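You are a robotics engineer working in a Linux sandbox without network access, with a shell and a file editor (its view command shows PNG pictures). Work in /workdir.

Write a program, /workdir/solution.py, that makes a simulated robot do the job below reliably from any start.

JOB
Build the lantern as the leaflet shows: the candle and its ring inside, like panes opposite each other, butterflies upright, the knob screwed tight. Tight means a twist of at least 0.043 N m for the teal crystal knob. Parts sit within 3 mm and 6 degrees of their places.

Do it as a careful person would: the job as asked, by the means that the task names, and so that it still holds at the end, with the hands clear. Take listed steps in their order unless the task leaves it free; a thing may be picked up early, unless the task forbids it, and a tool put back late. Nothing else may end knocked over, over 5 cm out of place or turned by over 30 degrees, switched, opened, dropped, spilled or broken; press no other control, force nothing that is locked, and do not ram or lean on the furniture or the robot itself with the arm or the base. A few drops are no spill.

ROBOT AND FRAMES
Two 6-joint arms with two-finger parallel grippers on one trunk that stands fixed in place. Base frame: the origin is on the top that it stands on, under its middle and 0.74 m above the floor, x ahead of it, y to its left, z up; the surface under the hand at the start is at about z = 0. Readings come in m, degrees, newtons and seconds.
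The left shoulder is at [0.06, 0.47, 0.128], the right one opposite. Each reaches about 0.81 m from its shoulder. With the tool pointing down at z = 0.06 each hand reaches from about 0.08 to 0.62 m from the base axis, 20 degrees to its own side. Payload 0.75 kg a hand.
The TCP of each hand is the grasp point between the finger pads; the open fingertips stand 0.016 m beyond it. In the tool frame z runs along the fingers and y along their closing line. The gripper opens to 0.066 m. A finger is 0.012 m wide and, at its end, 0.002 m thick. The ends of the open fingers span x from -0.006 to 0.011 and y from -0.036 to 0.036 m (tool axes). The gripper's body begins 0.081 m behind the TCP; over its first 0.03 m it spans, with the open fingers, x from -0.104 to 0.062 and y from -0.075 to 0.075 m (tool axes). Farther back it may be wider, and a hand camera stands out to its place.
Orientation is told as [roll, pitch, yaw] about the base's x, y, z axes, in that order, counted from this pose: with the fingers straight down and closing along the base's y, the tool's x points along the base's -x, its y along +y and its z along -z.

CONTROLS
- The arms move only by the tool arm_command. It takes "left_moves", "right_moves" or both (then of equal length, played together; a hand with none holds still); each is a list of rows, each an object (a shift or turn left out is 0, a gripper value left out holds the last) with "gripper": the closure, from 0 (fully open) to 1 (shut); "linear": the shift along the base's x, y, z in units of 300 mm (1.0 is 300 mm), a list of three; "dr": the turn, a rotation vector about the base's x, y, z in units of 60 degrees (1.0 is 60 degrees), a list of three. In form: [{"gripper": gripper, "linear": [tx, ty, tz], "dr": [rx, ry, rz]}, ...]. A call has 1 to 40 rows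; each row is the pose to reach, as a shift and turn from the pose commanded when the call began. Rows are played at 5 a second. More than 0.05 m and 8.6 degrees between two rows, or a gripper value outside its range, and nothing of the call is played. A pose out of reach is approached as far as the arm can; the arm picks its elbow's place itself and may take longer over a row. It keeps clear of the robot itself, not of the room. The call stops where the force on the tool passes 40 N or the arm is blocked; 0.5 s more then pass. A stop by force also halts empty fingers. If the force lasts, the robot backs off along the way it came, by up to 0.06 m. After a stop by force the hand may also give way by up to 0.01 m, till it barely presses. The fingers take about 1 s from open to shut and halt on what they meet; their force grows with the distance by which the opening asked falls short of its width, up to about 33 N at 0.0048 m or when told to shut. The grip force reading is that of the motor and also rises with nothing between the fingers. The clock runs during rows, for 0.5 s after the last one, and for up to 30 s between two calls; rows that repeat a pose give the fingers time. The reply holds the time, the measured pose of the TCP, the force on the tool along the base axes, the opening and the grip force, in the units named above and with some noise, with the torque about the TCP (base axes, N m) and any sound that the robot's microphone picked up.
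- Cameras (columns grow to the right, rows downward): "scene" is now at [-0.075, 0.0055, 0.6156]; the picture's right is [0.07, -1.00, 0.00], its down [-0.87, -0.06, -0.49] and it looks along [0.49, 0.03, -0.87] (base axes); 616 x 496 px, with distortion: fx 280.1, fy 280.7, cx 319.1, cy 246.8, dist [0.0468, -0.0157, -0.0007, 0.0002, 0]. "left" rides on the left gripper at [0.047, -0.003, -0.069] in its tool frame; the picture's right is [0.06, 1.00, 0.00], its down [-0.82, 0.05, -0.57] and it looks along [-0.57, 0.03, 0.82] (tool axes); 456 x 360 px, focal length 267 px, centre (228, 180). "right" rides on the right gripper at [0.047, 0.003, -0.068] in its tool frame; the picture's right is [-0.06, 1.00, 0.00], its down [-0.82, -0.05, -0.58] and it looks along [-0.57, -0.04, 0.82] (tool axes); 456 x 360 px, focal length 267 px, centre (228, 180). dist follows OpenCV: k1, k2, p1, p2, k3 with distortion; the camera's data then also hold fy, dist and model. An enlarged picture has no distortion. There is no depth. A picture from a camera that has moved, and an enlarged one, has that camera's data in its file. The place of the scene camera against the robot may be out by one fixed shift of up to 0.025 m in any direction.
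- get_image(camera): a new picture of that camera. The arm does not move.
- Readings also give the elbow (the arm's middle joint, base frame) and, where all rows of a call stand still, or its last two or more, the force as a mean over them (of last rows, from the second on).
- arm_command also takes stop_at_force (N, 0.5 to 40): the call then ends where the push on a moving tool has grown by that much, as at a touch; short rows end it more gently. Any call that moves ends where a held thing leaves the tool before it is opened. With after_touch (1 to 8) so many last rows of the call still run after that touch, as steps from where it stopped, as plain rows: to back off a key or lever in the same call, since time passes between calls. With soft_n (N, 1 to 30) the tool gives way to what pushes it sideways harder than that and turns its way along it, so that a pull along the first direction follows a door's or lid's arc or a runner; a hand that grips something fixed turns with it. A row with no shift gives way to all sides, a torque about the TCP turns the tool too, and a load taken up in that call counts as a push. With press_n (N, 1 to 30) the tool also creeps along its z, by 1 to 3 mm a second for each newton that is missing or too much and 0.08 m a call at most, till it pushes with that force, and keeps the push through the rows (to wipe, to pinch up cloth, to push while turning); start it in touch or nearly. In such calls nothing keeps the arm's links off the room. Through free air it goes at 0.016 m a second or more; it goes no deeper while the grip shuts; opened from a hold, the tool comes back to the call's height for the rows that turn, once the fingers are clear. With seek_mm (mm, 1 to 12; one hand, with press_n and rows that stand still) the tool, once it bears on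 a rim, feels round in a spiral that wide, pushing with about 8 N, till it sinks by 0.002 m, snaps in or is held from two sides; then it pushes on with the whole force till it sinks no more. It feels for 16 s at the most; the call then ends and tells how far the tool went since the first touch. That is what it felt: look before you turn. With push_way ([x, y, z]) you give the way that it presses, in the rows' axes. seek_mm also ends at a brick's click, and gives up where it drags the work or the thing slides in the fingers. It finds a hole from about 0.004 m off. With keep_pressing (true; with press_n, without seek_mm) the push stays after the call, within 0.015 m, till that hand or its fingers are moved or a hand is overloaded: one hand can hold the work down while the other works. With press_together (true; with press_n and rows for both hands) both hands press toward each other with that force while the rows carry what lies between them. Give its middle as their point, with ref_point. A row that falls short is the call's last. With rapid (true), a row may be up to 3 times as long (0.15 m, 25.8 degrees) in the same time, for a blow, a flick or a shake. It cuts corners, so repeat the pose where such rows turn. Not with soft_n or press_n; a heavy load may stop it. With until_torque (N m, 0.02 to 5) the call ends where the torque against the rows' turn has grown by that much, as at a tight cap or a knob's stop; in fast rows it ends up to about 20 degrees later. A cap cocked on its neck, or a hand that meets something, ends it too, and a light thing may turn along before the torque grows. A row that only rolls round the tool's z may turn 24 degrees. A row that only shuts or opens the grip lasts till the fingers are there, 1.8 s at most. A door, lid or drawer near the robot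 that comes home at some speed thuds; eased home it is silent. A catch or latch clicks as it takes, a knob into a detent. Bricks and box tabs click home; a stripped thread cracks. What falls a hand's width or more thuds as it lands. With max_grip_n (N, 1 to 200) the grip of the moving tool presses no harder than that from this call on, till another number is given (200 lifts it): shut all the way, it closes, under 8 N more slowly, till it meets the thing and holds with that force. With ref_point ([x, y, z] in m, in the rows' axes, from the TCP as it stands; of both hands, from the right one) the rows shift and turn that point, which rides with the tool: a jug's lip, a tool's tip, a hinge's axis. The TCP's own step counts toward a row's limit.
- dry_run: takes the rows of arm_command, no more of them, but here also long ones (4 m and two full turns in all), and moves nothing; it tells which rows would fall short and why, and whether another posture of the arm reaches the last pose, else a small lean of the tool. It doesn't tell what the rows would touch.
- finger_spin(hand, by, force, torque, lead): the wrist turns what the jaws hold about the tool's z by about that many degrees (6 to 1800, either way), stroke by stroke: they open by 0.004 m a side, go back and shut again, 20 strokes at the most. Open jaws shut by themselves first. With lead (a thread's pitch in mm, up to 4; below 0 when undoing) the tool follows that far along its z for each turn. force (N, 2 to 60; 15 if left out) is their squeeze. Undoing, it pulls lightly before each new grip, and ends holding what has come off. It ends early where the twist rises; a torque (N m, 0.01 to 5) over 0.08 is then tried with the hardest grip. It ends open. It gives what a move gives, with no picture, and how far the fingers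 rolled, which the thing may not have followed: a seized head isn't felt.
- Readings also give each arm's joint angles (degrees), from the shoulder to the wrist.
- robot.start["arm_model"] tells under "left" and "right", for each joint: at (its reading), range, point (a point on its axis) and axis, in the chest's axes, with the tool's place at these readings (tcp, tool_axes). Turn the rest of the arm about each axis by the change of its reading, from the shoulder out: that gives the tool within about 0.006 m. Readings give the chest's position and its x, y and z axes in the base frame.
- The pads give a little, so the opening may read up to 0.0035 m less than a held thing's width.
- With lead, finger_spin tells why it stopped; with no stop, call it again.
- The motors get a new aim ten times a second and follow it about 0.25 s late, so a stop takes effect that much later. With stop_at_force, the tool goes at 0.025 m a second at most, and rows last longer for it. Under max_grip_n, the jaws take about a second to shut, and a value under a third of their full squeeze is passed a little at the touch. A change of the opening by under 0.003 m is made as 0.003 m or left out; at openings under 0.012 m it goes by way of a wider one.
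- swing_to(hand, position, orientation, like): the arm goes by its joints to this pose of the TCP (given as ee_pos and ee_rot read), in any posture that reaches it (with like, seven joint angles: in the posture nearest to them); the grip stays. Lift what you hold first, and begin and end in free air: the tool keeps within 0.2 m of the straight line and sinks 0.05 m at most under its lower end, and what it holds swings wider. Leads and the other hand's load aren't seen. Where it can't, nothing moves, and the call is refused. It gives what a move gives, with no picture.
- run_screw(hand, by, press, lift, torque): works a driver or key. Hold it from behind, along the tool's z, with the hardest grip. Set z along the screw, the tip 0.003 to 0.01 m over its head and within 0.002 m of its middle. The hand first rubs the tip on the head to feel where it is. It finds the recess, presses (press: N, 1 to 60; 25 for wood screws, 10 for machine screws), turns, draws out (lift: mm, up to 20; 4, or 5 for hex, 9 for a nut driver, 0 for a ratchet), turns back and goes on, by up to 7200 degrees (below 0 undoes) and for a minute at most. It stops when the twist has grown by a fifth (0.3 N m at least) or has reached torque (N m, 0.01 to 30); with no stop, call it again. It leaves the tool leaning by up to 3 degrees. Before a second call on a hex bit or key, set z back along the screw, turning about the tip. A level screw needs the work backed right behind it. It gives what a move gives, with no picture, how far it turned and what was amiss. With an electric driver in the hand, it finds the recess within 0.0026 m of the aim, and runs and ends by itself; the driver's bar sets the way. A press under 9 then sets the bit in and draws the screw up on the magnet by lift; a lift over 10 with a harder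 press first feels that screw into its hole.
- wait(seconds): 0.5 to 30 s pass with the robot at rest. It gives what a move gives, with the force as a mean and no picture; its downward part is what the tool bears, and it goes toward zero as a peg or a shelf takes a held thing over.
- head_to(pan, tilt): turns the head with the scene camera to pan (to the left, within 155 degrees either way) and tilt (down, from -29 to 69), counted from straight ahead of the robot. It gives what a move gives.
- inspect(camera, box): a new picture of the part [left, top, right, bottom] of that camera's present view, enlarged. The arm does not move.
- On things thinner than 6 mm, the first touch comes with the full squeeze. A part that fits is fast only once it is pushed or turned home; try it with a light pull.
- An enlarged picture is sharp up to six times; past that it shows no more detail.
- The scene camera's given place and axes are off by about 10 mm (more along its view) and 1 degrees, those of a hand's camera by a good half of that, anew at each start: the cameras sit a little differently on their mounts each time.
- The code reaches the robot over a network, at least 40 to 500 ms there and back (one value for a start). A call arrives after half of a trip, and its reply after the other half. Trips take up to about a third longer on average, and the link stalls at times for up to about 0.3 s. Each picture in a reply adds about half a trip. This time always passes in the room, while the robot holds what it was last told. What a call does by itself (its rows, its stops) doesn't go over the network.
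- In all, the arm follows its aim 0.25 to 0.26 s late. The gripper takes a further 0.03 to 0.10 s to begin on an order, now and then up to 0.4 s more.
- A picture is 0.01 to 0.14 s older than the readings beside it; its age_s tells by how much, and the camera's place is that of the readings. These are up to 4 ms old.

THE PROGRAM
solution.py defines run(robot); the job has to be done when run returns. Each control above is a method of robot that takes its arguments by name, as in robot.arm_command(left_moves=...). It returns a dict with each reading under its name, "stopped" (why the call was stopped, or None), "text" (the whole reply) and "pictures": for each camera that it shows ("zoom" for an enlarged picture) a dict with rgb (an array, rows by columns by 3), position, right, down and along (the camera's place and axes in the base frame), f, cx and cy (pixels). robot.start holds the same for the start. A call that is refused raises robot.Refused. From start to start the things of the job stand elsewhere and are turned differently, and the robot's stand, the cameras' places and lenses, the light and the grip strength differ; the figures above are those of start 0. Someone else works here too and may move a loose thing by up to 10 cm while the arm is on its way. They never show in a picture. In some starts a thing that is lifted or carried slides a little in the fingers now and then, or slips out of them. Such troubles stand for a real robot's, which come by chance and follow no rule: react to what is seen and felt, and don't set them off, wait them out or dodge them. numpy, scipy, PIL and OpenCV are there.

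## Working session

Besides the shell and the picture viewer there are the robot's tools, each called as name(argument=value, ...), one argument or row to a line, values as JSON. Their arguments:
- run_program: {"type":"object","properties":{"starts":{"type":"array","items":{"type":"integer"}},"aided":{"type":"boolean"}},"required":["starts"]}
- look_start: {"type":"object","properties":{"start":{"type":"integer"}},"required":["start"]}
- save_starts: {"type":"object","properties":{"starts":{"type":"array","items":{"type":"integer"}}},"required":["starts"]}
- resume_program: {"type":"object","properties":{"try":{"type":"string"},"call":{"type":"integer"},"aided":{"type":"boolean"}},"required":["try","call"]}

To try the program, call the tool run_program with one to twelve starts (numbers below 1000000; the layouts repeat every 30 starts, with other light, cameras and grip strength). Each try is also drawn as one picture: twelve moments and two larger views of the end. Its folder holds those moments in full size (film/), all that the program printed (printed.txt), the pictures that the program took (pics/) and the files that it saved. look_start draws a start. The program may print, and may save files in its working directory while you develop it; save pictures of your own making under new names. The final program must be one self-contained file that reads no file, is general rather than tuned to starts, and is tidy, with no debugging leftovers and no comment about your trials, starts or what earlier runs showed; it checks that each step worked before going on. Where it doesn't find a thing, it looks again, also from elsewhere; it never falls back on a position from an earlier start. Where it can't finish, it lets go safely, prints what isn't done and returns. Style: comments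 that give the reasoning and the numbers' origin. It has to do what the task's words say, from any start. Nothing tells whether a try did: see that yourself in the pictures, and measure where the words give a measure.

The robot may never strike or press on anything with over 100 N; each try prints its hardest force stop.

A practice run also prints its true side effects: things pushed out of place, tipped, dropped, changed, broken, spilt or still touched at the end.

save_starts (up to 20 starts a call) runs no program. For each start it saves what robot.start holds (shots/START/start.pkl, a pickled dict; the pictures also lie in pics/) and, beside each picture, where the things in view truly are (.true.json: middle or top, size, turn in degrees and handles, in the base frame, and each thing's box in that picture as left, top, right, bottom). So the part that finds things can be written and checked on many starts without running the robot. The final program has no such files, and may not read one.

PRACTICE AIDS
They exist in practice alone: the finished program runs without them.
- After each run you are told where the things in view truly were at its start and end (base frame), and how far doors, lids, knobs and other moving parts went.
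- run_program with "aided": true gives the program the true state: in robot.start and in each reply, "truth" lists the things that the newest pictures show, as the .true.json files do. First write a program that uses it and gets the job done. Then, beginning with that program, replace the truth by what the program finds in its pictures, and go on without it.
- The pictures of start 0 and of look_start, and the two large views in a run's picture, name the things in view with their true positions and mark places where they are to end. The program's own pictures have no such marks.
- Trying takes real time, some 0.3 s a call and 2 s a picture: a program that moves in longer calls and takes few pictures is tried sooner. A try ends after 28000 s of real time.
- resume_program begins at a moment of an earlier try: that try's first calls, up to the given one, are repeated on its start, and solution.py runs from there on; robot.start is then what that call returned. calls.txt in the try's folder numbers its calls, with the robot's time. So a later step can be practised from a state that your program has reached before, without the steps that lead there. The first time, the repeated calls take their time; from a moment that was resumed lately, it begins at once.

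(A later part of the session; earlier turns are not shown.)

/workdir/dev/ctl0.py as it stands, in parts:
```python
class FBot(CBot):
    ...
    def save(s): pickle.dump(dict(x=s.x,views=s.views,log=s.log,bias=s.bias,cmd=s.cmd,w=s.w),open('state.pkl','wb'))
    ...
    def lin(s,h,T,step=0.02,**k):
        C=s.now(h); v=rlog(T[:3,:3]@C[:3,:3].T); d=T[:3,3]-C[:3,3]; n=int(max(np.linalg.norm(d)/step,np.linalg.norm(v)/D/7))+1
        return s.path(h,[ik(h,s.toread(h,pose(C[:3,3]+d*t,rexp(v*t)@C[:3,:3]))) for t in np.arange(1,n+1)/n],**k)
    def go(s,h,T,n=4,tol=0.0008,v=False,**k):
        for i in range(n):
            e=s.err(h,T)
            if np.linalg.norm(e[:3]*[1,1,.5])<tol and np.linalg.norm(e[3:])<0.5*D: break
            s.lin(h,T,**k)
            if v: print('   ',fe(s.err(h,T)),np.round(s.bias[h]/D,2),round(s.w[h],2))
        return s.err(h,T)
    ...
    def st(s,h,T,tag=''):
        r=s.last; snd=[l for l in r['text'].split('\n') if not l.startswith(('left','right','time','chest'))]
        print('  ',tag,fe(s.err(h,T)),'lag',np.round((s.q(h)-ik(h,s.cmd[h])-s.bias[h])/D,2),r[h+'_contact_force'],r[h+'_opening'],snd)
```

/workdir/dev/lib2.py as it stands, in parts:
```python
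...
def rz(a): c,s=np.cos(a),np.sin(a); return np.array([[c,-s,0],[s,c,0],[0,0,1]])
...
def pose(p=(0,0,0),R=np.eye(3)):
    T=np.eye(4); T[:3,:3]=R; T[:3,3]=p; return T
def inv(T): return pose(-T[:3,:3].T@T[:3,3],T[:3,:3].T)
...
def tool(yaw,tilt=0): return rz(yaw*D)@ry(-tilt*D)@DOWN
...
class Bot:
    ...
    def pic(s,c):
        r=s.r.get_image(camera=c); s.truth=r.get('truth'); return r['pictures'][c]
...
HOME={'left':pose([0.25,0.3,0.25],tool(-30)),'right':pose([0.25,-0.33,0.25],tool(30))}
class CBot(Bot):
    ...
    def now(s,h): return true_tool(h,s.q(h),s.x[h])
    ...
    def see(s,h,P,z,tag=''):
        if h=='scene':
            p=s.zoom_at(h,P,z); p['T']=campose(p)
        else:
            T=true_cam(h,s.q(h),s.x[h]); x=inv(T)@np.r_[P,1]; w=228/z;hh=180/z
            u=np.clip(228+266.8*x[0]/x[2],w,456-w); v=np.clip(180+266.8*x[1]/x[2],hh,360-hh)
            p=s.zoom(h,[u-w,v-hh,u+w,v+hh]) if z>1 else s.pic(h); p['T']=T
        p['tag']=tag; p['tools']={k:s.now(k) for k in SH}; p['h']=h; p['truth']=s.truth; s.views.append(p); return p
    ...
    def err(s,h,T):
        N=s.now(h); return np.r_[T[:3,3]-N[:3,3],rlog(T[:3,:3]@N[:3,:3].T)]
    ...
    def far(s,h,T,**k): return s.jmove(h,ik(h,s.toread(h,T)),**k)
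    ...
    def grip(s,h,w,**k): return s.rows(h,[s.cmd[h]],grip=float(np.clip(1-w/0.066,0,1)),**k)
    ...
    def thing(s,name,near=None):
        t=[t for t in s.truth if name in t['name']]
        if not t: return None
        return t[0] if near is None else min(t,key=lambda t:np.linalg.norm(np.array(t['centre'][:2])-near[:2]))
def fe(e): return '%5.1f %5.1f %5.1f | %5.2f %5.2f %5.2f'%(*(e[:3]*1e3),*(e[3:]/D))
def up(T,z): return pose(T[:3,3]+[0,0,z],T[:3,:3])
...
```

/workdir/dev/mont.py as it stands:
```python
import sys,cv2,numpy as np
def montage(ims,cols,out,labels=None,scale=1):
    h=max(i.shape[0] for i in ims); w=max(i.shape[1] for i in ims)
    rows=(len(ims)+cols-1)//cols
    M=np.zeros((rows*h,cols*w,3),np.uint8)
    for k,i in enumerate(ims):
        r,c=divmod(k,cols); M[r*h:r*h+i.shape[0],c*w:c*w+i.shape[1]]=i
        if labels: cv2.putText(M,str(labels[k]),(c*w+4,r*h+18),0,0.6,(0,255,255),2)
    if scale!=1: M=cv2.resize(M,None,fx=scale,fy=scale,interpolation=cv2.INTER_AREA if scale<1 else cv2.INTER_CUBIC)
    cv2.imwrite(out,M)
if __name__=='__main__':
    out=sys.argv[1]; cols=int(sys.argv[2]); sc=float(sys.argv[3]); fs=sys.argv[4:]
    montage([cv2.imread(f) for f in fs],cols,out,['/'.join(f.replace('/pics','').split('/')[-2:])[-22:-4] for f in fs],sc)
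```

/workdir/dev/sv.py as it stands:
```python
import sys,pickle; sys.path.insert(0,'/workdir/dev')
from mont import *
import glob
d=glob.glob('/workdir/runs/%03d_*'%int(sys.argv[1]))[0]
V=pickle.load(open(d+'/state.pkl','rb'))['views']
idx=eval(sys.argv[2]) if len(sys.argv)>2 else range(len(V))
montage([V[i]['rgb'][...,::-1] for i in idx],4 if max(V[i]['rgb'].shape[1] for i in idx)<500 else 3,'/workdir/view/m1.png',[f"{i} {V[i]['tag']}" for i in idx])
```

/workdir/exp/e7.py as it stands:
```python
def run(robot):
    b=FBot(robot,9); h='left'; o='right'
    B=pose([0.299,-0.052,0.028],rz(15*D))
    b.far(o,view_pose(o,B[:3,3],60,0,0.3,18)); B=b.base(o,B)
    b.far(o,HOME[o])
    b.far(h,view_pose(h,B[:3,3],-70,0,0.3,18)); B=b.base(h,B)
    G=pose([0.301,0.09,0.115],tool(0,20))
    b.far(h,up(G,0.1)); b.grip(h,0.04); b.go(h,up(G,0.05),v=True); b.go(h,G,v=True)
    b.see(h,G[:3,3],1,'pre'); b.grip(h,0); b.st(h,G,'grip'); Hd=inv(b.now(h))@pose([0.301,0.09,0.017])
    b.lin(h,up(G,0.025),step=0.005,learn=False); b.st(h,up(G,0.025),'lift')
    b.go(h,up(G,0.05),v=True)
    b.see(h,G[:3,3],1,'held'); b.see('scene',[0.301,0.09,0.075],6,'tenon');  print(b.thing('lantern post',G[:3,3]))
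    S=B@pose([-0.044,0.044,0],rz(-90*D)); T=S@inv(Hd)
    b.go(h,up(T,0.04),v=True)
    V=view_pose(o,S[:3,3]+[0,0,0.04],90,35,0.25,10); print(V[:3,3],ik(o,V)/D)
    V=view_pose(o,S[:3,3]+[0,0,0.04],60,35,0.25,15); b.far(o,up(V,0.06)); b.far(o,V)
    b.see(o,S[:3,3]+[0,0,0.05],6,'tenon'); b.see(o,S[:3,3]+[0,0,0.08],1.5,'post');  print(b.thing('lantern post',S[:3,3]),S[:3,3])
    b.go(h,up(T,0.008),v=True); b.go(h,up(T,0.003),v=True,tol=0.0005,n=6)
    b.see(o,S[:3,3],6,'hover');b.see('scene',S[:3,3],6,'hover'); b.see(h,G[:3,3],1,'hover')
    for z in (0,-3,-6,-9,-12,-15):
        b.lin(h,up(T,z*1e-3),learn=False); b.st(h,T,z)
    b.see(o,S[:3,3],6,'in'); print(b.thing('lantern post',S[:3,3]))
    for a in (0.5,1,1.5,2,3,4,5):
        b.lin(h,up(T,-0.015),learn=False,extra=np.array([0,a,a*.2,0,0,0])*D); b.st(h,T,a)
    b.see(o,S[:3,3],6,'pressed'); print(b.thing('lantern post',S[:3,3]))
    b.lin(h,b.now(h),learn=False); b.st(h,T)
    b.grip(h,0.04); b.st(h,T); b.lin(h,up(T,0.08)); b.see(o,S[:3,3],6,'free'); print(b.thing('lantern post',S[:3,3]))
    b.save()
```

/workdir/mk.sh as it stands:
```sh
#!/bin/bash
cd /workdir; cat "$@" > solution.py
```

View /workdir/view/m1.png

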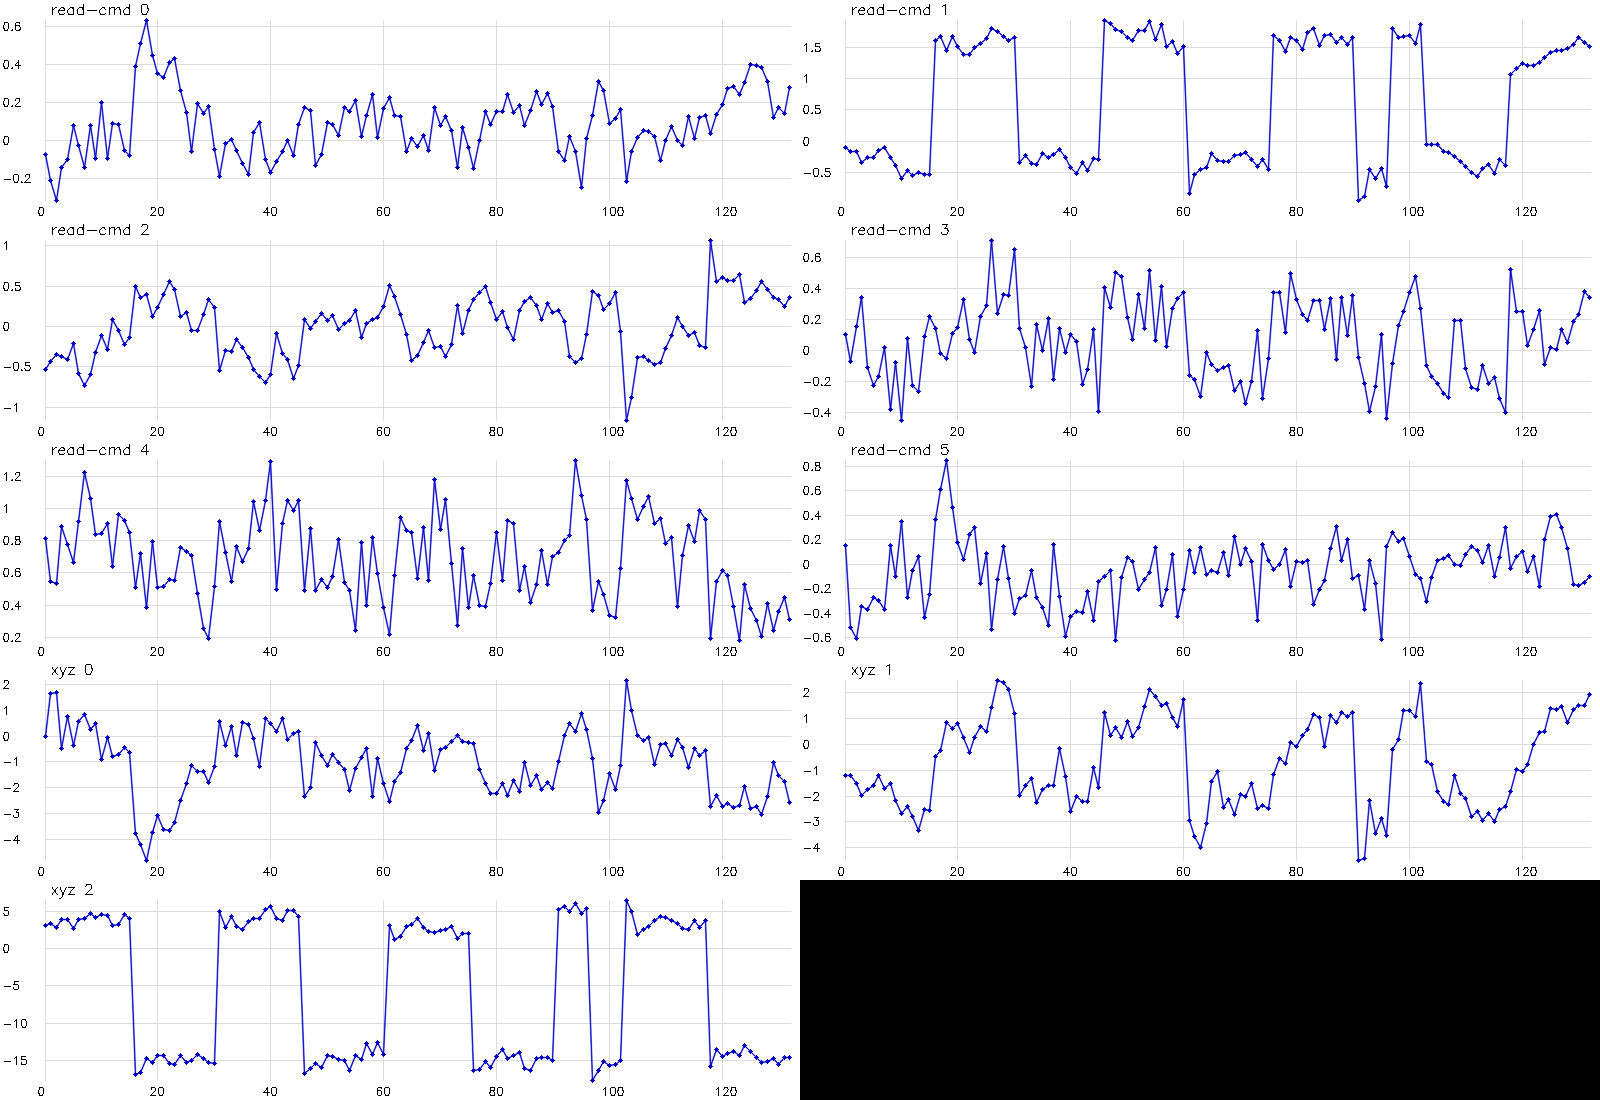

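```bash
cd /workdir && sed -i 's/-70,0,0.3,18/-70,18,0.3,18/' exp/e7.py && ./mk.sh dev/lib2.py exp/e7.py
```

```text
(no output)
```

resume_program(
  try="010_start22",
  call=161,
  aided=true,
)

```text
start 22: the program ran to its end; ended at 229 s after 60 calls; force stops 0; side effects: none; picture: runs/013_start22/film.png
truly, at the start (base frame, m): lantern base middle [0.323, -0.035, 0.021], turned -90.0 degrees; cream votive candle middle [0.231, 0.196, 0.045], turned -7.0 degrees; gold candle ring middle [0.217, 0.022, 0.014], turned 137.0 degrees; lantern post middle [0.301, 0.09, 0.082], turned -90.0 degrees; butterfly pane middle [0.299, -0.19, 0.066], turned -90.0 degrees; lantern post middle [0.349, 0.09, 0.082], turned -90.0 degrees; teal pane middle [0.395, -0.19, 0.066], turned -90.0 degrees; lantern post middle [0.397, 0.09, 0.082], turned -90.0 degrees; butterfly pane middle [0.347, -0.19, 0.066], turned -90.0 degrees; lantern post middle [0.445, 0.09, 0.082], turned -90.0 degrees; teal pane middle [0.443, -0.19, 0.066], turned -90.0 degrees; lantern roof middle [0.42, 0.203, 0.033], turned -90.0 degrees; teal crystal knob middle [0.306, -0.286, 0.022], turned -107.0 degrees; post rack middle [0.373, 0.09, 0.019], turned -90.0 degrees; green project board middle [0.323, -0.035, 0.004], turned -90.0 degrees; pane rack middle [0.373, -0.19, 0.02], turned -90.0 degrees
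truly, at the end (base frame, m): lantern base middle [0.299, -0.052, 0.021], turned -75.0 degrees; cream votive candle middle [0.231, 0.196, 0.045], turned -7.0 degrees; gold candle ring middle [0.217, 0.022, 0.014], turned 137.0 degrees; lantern post middle [0.245, -0.021, 0.079], turned -164.0 degrees; butterfly pane middle [0.299, -0.19, 0.066], turned -90.0 degrees; lantern post middle [0.349, 0.09, 0.082], turned -90.0 degrees; teal pane middle [0.395, -0.19, 0.066], turned -90.0 degrees; lantern post middle [0.397, 0.09, 0.082], turned -90.0 degrees; butterfly pane middle [0.347, -0.19, 0.066], turned -90.0 degrees; lantern post middle [0.445, 0.09, 0.082], turned -90.0 degrees; teal pane middle [0.443, -0.19, 0.066], turned -90.0 degrees; lantern roof middle [0.42, 0.203, 0.033], turned -90.0 degrees; teal crystal knob middle [0.306, -0.286, 0.022], turned -108.0 degrees; green project board middle [0.323, -0.035, 0.004], turned -90.0 degrees; post rack middle [0.373, 0.09, 0.019], turned -90.0 degrees; pane rack middle [0.373, -0.19, 0.02], turned -90.0 degrees
 -0.17 -1.45 -0.56] 0.95
      0.4   1.6  -1.0 |  0.32 -0.17 -0.18 [-0.12 -1.89  3.02 -0.26 -1.48 -0.63] 0.95
     -1.0   0.4  -0.4 |  0.07  0.15  0.28 [-0.08 -1.89  2.96 -0.27 -1.49 -0.47] 0.96
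     -0.8  -1.3   0.9 | -0.13  0.12  0.08 [-0.03 -1.89  3.08 -0.23 -1.54 -0.4 ] 0.95
      0.3   0.3   0.4 |  0.18 -0.40  0.19 [ 0.03 -1.88  3.1  -0.73 -1.57  0.03] 0.95
   0  -1.2   0.1   0.4 |  0.18  0.00 -0.38 lag [ 0.21  0.02 -0.21 -0.11 -0.15 -0.19] [1.2, -2.0, 5.7] 0.0152 []
   -3  -0.5   0.8   2.2 |  0.06  0.08 -0.32 lag [ 0.04  0.09 -0.57  0.31  0.23 -0.56] [1.5, -3.3, 6.3] 0.0152 []
   -6  -0.2   1.2   5.6 |  0.26  0.12 -0.24 lag [-0.15  0.33 -0.36  0.3  -0.12 -0.47] [-0.3, -4.6, 6.1] 0.0152 []
   -9  -0.5   1.4   8.6 |  0.16  0.10 -0.25 lag [-0.16  0.15 -0.56  0.32  0.06 -0.47] [0.2, -2.9, 6.6] 0.0152 []
   -12  -0.5   0.9  10.6 |  0.18  0.01 -0.21 lag [-0.07  1.15 -0.57  0.17  0.21 -0.32] [2.0, -10.8, 3.6] 0.0152 []
   -15  -0.5   1.3  12.6 |  0.28  0.03 -0.22 lag [ 0.01 -0.03 -0.66  0.07  0.26 -0.34] [0.1, -0.6, 8.3] 0.0152 []
{'name': 'lantern post', 'centre': [0.245, -0.022, 0.079], 'size': [0.016, 0.016, 0.129], 'yaw': -164.0, 'tilt': 0, 'foot_top_z': [0.015, 0.144]}
   0.5  -0.6   1.3  12.7 |  0.26  0.12 -0.26 lag [-0.04  0.32 -0.77  0.18  0.24 -0.47] [-0.5, 0.5, 5.7] 0.0152 []
   1  -0.9   2.1  12.8 |  0.53  0.27 -0.31 lag [-0.13 -0.05 -0.77  0.38 -0.17 -0.56] [3.0, -6.8, 11.8] 0.0152 []
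   1.5  -0.9   2.1  12.8 |  0.53  0.27 -0.31 lag [-0.15 -0.57 -0.87  0.38 -0.47 -0.56] [-1.2, 0.8, 9.5] 0.0152 []
   2  -1.1   2.1  12.8 |  0.68  0.10 -0.13 lag [-0.02 -1.1  -0.89 -0.01 -0.58 -0.1 ] [-2.8, 3.2, 13.9] 0.0152 []
   3  -0.8   2.1  12.9 |  0.52  0.36 -0.04 lag [ 0.01 -2.67 -1.13  0.07 -0.51 -0.17] [-1.3, 5.5, 23.4] 0.0152 []
   4  -1.0   2.4  13.1 |  0.68  0.10 -0.03 lag [-0.03 -3.16 -1.33 -0.05 -0.6   0.01] [-3.7, 6.3, 25.4] 0.0152 []
   5  -0.9   2.3  14.6 |  0.64  0.29 -0.12 lag [ 0.04 -3.61 -1.29 -0.06 -0.91 -0.05] [-3.1, 5.9, 26.9] 0.0155 []
{'name': 'lantern post', 'centre': [0.246, -0.022, 0.079], 'size': [0.016, 0.016, 0.129], 'yaw': -164.0, 'tilt': 1, 'foot_top_z': [0.014, 0.144]}
     -0.7   2.1  14.8 |  0.80  0.43 -0.47 lag [-0.09  1.08  0.34  0.28 -0.4  -0.55] [4.6, -14.4, 5.4] 0.0152 []
     -2.0   1.4  14.9 |  0.84  0.24 -0.49 lag [ 0.16  1.06  0.38 -0.05 -0.39 -0.2 ] [0.2, -4.1, 0.2] 0.0403 []
{'name': 'lantern post', 'centre': [0.245, -0.021, 0.079], 'size': [0.016, 0.016, 0.129], 'yaw': -164.0, 'tilt': 0, 'foot_top_z': [0.015, 0.144]}
```

```bash
cd /workdir && head -n -12 runs/013*/printed.txt; python3 dev/sv.py 13 "range(2,13)"
```

```text
base right [ 0.299  -0.0523  0.028 ] 15.144530637482625 0.09676527521656209 1.0 0.14564978110525786
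base left [ 0.2993 -0.052   0.028 ] 15.289806086214805 0.08959618016385737 1.0 0.03511360721737482
      4.4  -7.2  -1.7 | -0.12  0.80 -0.43 [-0.44 -1.31  1.72  0.8  -0.12 -1.08] 1.0
      0.4  -2.4   1.7 | -0.13  0.39 -0.42 [-0.49 -1.43  2.39  1.24 -0.25 -1.74] 1.0
      0.8  -1.0   1.1 |  0.14 -0.14  0.10 [-0.47 -1.54  2.84  1.18 -0.41 -1.71] 1.0
     -1.3   1.5  -2.5 |  0.54  0.33  0.15 [-0.45 -1.59  2.75  1.21 -0.54 -1.68] 1.0
     -1.5   3.1  -4.8 |  0.39  0.26  0.25 [-0.45 -1.58  2.01  1.21 -0.4  -1.52] 1.0
     -0.5   0.7  -1.0 |  0.08  0.10 -0.17 [-0.45 -1.56  1.91  1.23 -0.34 -1.58] 1.0
      0.5  -0.6   0.3 | -0.03 -0.20 -0.20 [-0.44 -1.56  1.93  1.16 -0.3  -1.62] 0.99
     -0.1  -0.0   0.0 | -0.00  0.10  0.09 [-0.45 -1.57  1.96  1.2  -0.33 -1.62] 0.99
   grip  -0.2   0.2   0.0 |  0.09  0.10  0.13 lag [ 0.04  0.71  0.27 -0.12 -0.01 -0.06] [-3.0, 4.2, 0.1] 0.0152 []
   lift   0.4  -1.0  -0.4 |  0.02 -0.07  0.08 lag [ 0.05  2.13  0.53  0.05 -0.18  0.05] [-0.1, 1.0, -9.3] 0.0152 []
      1.5  -0.7   0.2 |  0.04 -0.14  0.07 [-0.49 -1.57  2.09  1.15 -0.37 -1.62] 0.95
      0.8  -0.5   1.3 | -0.14 -0.02  0.10 [-0.52 -1.58  2.2   1.17 -0.41 -1.64] 0.95
      0.7  -0.1   1.2 | -0.04 -0.03  0.13 [-0.54 -1.59  2.3   1.17 -0.49 -1.64] 0.95
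     -0.0  -0.2  -0.1 | -0.04 -0.04  0.24 [-0.53 -1.61  2.32  1.14 -0.51 -1.52] 0.95
{'name': 'lantern post', 'centre': [0.3, 0.09, 0.132], 'size': [0.016, 0.016, 0.129], 'yaw': -90.0, 'tilt': 0, 'foot_top_z': [0.067, 0.196]}
      0.7  -0.3   2.6 |  0.73 -0.98  0.36 [-0.34 -1.7   3.09 -0.12 -1.31 -0.6 ] 0.95
     -2.6  -0.9   0.8 |  0.40  0.02 -0.16 [-0.19 -1.79  3.54 -0.21 -1.9  -0.49] 0.95
     -1.8  -0.5  -0.7 |  0.40  0.02 -0.05 [-0.08 -1.88  3.67 -0.31 -2.08 -0.38] 0.95
     -0.5  -0.5  -2.0 | -0.31 -0.02 -0.06 [-0.07 -1.85  3.21 -0.26 -1.45 -0.41] 0.95
[ 0.2413 -0.159   0.1634] [ 47.2962 -13.6923 124.4852  32.2653  46.7768 -60.4707]
{'name': 'lantern post', 'centre': [0.245, -0.02, 0.134], 'size': [0.016, 0.016, 0.129], 'yaw': -165.0, 'tilt': 1, 'foot_top_z': [0.069, 0.198]} [ 0.2453 -0.0212  0.028 ]
     -0.3   0.9  -3.2 |  0.34  0.22 -0.23 [-0.1  -1.92  3.11 -0.17 -1.45 -0.56] 0.95
      0.4   1.6  -1.0 |  0.32 -0.17 -0.18 [-0.12 -1.89  3.02 -0.26 -1.48 -0.63] 0.95
     -1.0   0.4  -0.4 |  0.07  0.15  0.28 [-0.08 -1.89  2.96 -0.27 -1.49 -0.47] 0.96
     -0.8  -1.3   0.9 | -0.13  0.12  0.08 [-0.03 -1.89  3.08 -0.23 -1.54 -0.4 ] 0.95
      0.3   0.3   0.4 |  0.18 -0.40  0.19 [ 0.03 -1.88  3.1  -0.73 -1.57  0.03] 0.95
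   0  -1.2   0.1   0.4 |  0.18  0.00 -0.38 lag [ 0.21  0.02 -0.21 -0.11 -0.15 -0.19] [1.2, -2.0, 5.7] 0.0152 []
   -3  -0.5   0.8   2.2 |  0.06  0.08 -0.32 lag [ 0.04  0.09 -0.57  0.31  0.23 -0.56] [1.5, -3.3, 6.3] 0.0152 []
   -6  -0.2   1.2   5.6 |  0.26  0.12 -0.24 lag [-0.15  0.33 -0.36  0.3  -0.12 -0.47] [-0.3, -4.6, 6.1] 0.0152 []
   -9  -0.5   1.4   8.6 |  0.16  0.10 -0.25 lag [-0.16  0.15 -0.56  0.32  0.06 -0.47] [0.2, -2.9, 6.6] 0.0152 []
   -12  -0.5   0.9  10.6 |  0.18  0.01 -0.21 lag [-0.07  1.15 -0.57  0.17  0.21 -0.32] [2.0, -10.8, 3.6] 0.0152 []
   -15  -0.5   1.3  12.6 |  0.28  0.03 -0.22 lag [ 0.01 -0.03 -0.66  0.07  0.26 -0.34] [0.1, -0.6, 8.3] 0.0152 []
```

```bash
cd /workdir && python3 dev/sv.py 13 "[3,5,6,7,9,10,11,12]"
```

```text
(no output)
```

View /workdir/view/m1.png

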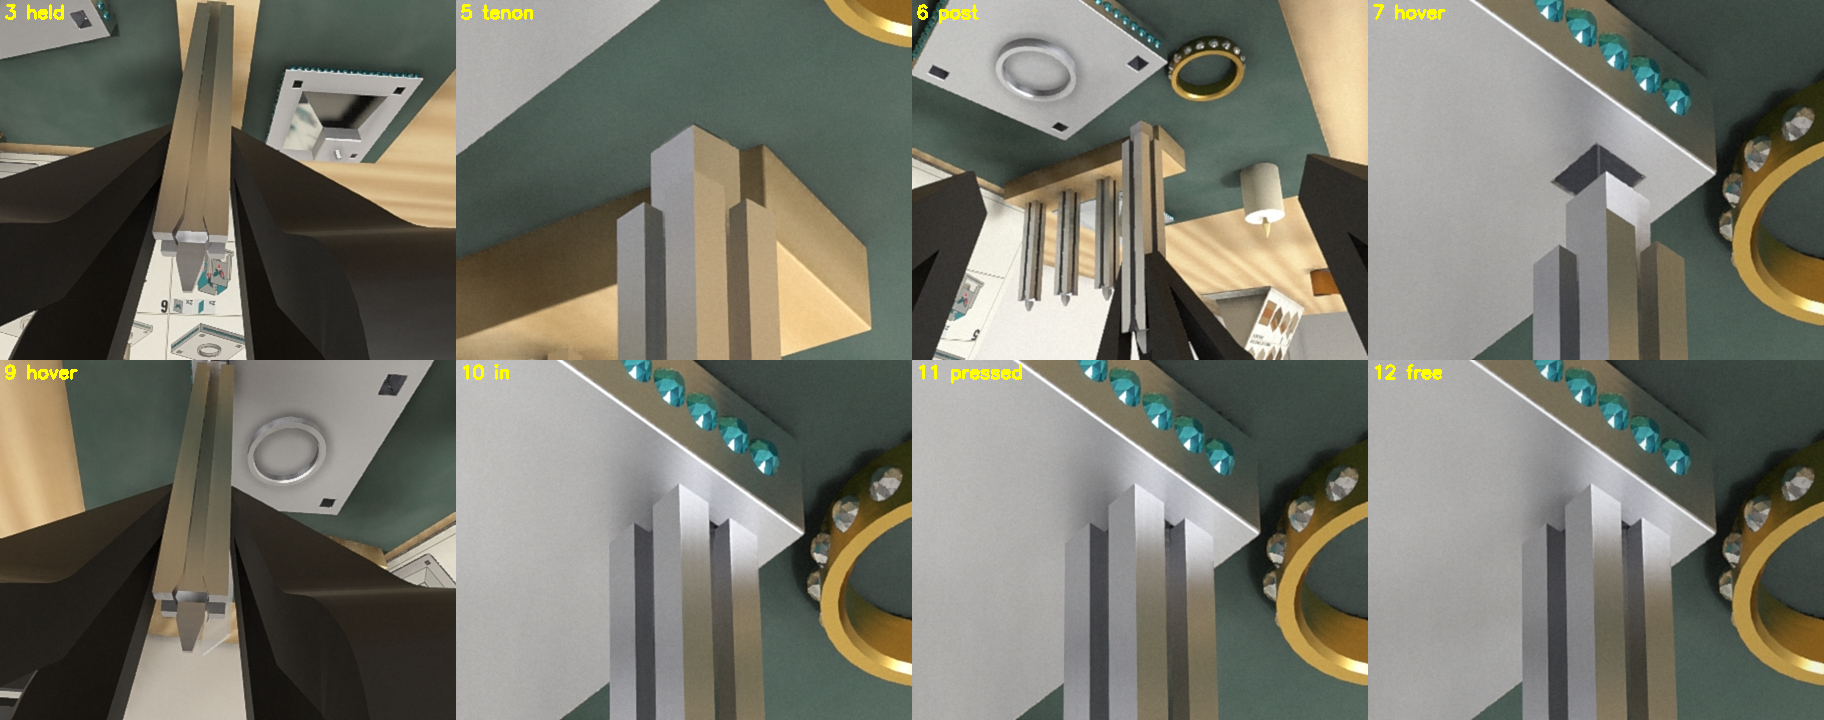

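```bash
cd /workdir && cat >> dev/ctl0.py <<'E'
def tr(b,name,near=None):
    b.pic('scene'); t=b.thing(name,near); print('TRUE',name,t and (t['centre'],t['yaw'],t['tilt'],t['foot_top_z']))
def pick(b,h,G,P,w,app=0.06,lift=0.05):
    b.lin(h,up(G,app+0.04),step=0.03,grip=1-w/0.066); b.go(h,up(G,app),n=2); b.go(h,up(G,0.006),n=2); e=b.go(h,G,n=3); b.grip(h,0); b.st(h,G,'grip'); Hd=inv(b.now(h))@P
    b.lin(h,up(G,0.025),step=0.005,learn=False); b.lin(h,up(G,lift)); return Hd
def put(b,h,Hd,S,depth,w,app=0.04,step=3,out=0.08):
    T=S@inv(Hd); b.go(h,up(T,app),n=2); b.go(h,up(T,0.008),n=2); print('  hover',fe(b.go(h,up(T,0.003),tol=0.0005,n=8)))
    z=0; zs=[]
    while z>-depth*1e3-3:
        b.lin(h,up(T,z*1e-3),learn=False,step=0.005); e=b.err(h,T); zs.append('%d:%.1f(%.1f %.1f)'%(z,-e[2]*1e3,e[0]*1e3,e[1]*1e3))
        if -e[2]*1e3-z>6: break
        z-=3 if z>-9 or z<-depth*1e3+step else step
    print('  ',*zs)
    if w is None: b.lin(h,up(T,0.02),step=0.005,learn=False); return
    b.grip(h,w); b.lin(h,up(b.now(h),out),step=0.01)
E
cat dev/lib1.py dev/ctl0.py > dev/lib2.py
cat > exp/e8.py <<'E'
def run(robot):
  b=FBot(robot,13); h='left'; o='right'
  try:
    B=pose([0.2992,-0.0521,0.028],rz(15.2*D))
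    b.lin(o,up(b.now(o),0.06)); b.far(o,HOME[o])
    b.lin(h,pose([0.24,0.02,0.21],tool(-60,15)))
    G=pose([0.231,0.196,0.05],tool(-60,20))
    Hd=pick(b,h,G,pose([0.231,0.196,0.008]),0.066,0.11,0.16); b.see(h,G[:3,3],1,'candle')
    put(b,h,Hd,pose(B[:3,3]+[0,0,0.006],rz(-15*D)),0.006,0.055,0.13,out=0.14); tr(b,'candle')
    b.far(h,HOME[h])
    G=pose([0.217,0.022,0.0265],tool(105,0))
    Hd=pick(b,o,G,pose([0.217,0.022,0.008]),0.062,0.12,0.16); b.see(o,G[:3,3],1,'ring')
    put(b,o,Hd,pose(B[:3,3]+[0,0,0.053],rz(-45*D)),0.047,0.062,0.085,10,out=0.14); tr(b,'ring'); tr(b,'cream')
    b.far(o,HOME[o])
    for x,c in ((0.349,(1,-1)),(0.397,(-1,-1)),(0.445,(1,1))):
        G=pose([x,0.09,0.122],tool(0,20)); Hd=pick(b,h,G,pose([x,0.09,0.017]),0.04,0.06,0.1)
        S=B@pose([c[0]*0.044,c[1]*0.044,0],rz(-90*D))
        if c==(1,1):
            for d in ((1.5,0),(0,2),(-2.5,0),(0,-3.5)):
                print('offset',d); put(b,h,Hd,S@pose([d[0]*1e-3,d[1]*1e-3,0]),0.013,None,0.03); tr(b,'base')
        put(b,h,Hd,S,0.013,0.04,0.08); tr(b,'lantern post',S[:3,3])
    b.far(h,HOME[h])
  finally: b.save()
E
./mk.sh dev/lib2.py exp/e8.py; tail -1 runs/013_start22/calls.txt
```

```text
221 229.2 s inspect
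```

resume_program(
  try="013_start22",
  call=221,
  aided=true,
)

```text
start 22: the program crashed; ended at 320 s after 72 calls; force stops 0; side effects: ln post1 is still touched; picture: runs/014_start22/film.png
truly, at the start (base frame, m): lantern base middle [0.323, -0.035, 0.021], turned -90.0 degrees; cream votive candle middle [0.231, 0.196, 0.045], turned -7.0 degrees; gold candle ring middle [0.217, 0.022, 0.014], turned 137.0 degrees; lantern post middle [0.301, 0.09, 0.082], turned -90.0 degrees; butterfly pane middle [0.299, -0.19, 0.066], turned -90.0 degrees; lantern post middle [0.349, 0.09, 0.082], turned -90.0 degrees; teal pane middle [0.395, -0.19, 0.066], turned -90.0 degrees; lantern post middle [0.397, 0.09, 0.082], turned -90.0 degrees; butterfly pane middle [0.347, -0.19, 0.066], turned -90.0 degrees; lantern post middle [0.445, 0.09, 0.082], turned -90.0 degrees; teal pane middle [0.443, -0.19, 0.066], turned -90.0 degrees; lantern roof middle [0.42, 0.203, 0.033], turned -90.0 degrees; teal crystal knob middle [0.306, -0.286, 0.022], turned -107.0 degrees; post rack middle [0.373, 0.09, 0.019], turned -90.0 degrees; green project board middle [0.323, -0.035, 0.004], turned -90.0 degrees; pane rack middle [0.373, -0.19, 0.02], turned -90.0 degrees
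truly, at the end (base frame, m): lantern base middle [0.298, -0.051, 0.021], turned -76.0 degrees; cream votive candle middle [0.298, -0.051, 0.064], turned -23.0 degrees; gold candle ring middle [0.298, -0.051, 0.04], turned 92.0 degrees; lantern post middle [0.244, -0.019, 0.079], turned -166.0 degrees; butterfly pane middle [0.299, -0.19, 0.066], turned -90.0 degrees; lantern post middle [0.349, 0.088, 0.175], turned -90.0 degrees; teal pane middle [0.395, -0.19, 0.066], turned -90.0 degrees; lantern post middle [0.397, 0.09, 0.082], turned -90.0 degrees; butterfly pane middle [0.347, -0.19, 0.066], turned -90.0 degrees; lantern post middle [0.445, 0.09, 0.082], turned -90.0 degrees; teal pane middle [0.443, -0.19, 0.066], turned -90.0 degrees; lantern roof middle [0.42, 0.203, 0.033], turned -90.0 degrees; teal crystal knob middle [0.306, -0.286, 0.022], turned -108.0 degrees; post rack middle [0.373, 0.09, 0.019], turned -90.0 degrees; green project board middle [0.323, -0.035, 0.004], turned -90.0 degrees; pane rack middle [0.373, -0.19, 0.02], turned -90.0 degrees
   grip   0.0  -0.5   0.5 |  0.12  0.02  0.03 lag [ 0.12 -0.02  0.46 -0.19 -0.28  0.24] [0.4, 2.2, 3.6] 0.0366 []
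  hover   0.7  -1.1   1.3 | -0.28 -0.17  0.14
   0:-0.4(0.4 -0.4) -3:-4.9(0.8 0.2) -6:-4.3(0.5 1.2)
TRUE candle ([0.298, -0.052, 0.064], -22.0, 0, [0.028, 0.101])
   grip   1.6  -0.7   0.1 | -0.12 -0.15 -0.38 lag [ 0.1  -0.04 -0.22  0.3   0.09 -0.33] [0.8, 6.2, 8.9] 0.0465 []
  hover  -0.3  -0.2   0.4 | -0.25 -0.02  0.10
   0:-2.1(-1.2 0.8) -3:-3.6(-0.9 0.2) -6:-6.2(-0.8 0.1) -9:-9.9(-0.3 -0.7) -19:-20.8(-0.3 -0.7) -29:-30.5(0.2 0.4) -39:-35.4(0.0 -1.2) -42:-35.5(0.0 -1.5)
TRUE ring ([0.298, -0.051, 0.04], 92.0, 0, [0.034, 0.046])
TRUE cream ([0.298, -0.051, 0.064], -23.0, 0, [0.028, 0.101])
   grip   0.7  -1.5  -3.3 | -0.22 -0.24  0.15 lag [ 0.12  2.04  0.17 -0.33  0.04  0.56] [1.5, -5.1, 0.4] 0.0152 []
Traceback (most recent call last):
  File "solution.py", line 272, in run
    put(b,h,Hd,S,0.013,0.04,0.08); tr(b,'lantern post',S[:3,3])
    ~~~^^^^^^^^^^^^^^^^^^^^^^^^^^
  File "solution.py", line 243, in put
    T=S@inv(Hd); b.go(h,up(T,app),n=2); b.go(h,up(T,0.008),n=2); print('  hover',fe(b.go(h,up(T,0.003),tol=0.0005,n=8)))
                 ~~~~^^^^^^^^^^^^^^^^^
  File "solution.py", line 227, in go
    s.lin(h,T,**k)
    ~~~~~^^^^^^^^^
  File "solution.py", line 222, in lin
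    return s.path(h,[ik(h,s.toread(h,pose(C[:3,3]+d*t,rexp(v*t)@C[:3,:3]))) for t in np.arange(1,n+1)/n],**k)
                          ~~~~~~~~^^^^^^^^^^^^^^^^^^^^^^^^^^^^^^^^^^^^^^^^
  File "solution.py", line 150, in toread
    for i in range(3): A=A@inv(true_tool(h,ik(h,A),s.x[h]))@T
                               ~~~~~~~~~^^^^^^^^^^^^^^^^^^
  File "solution.py", line 139, in true_tool
    return pose(SH[h]+x[18:21],rexp(x[21:24]))@pose(-SH[h])@fk(h,q+x[:6]+x[6:12]*grav(q))
                                                                 ~^~~~~~
TypeError: unsupported operand type(s) for +: 'NoneType' and 'float'
```

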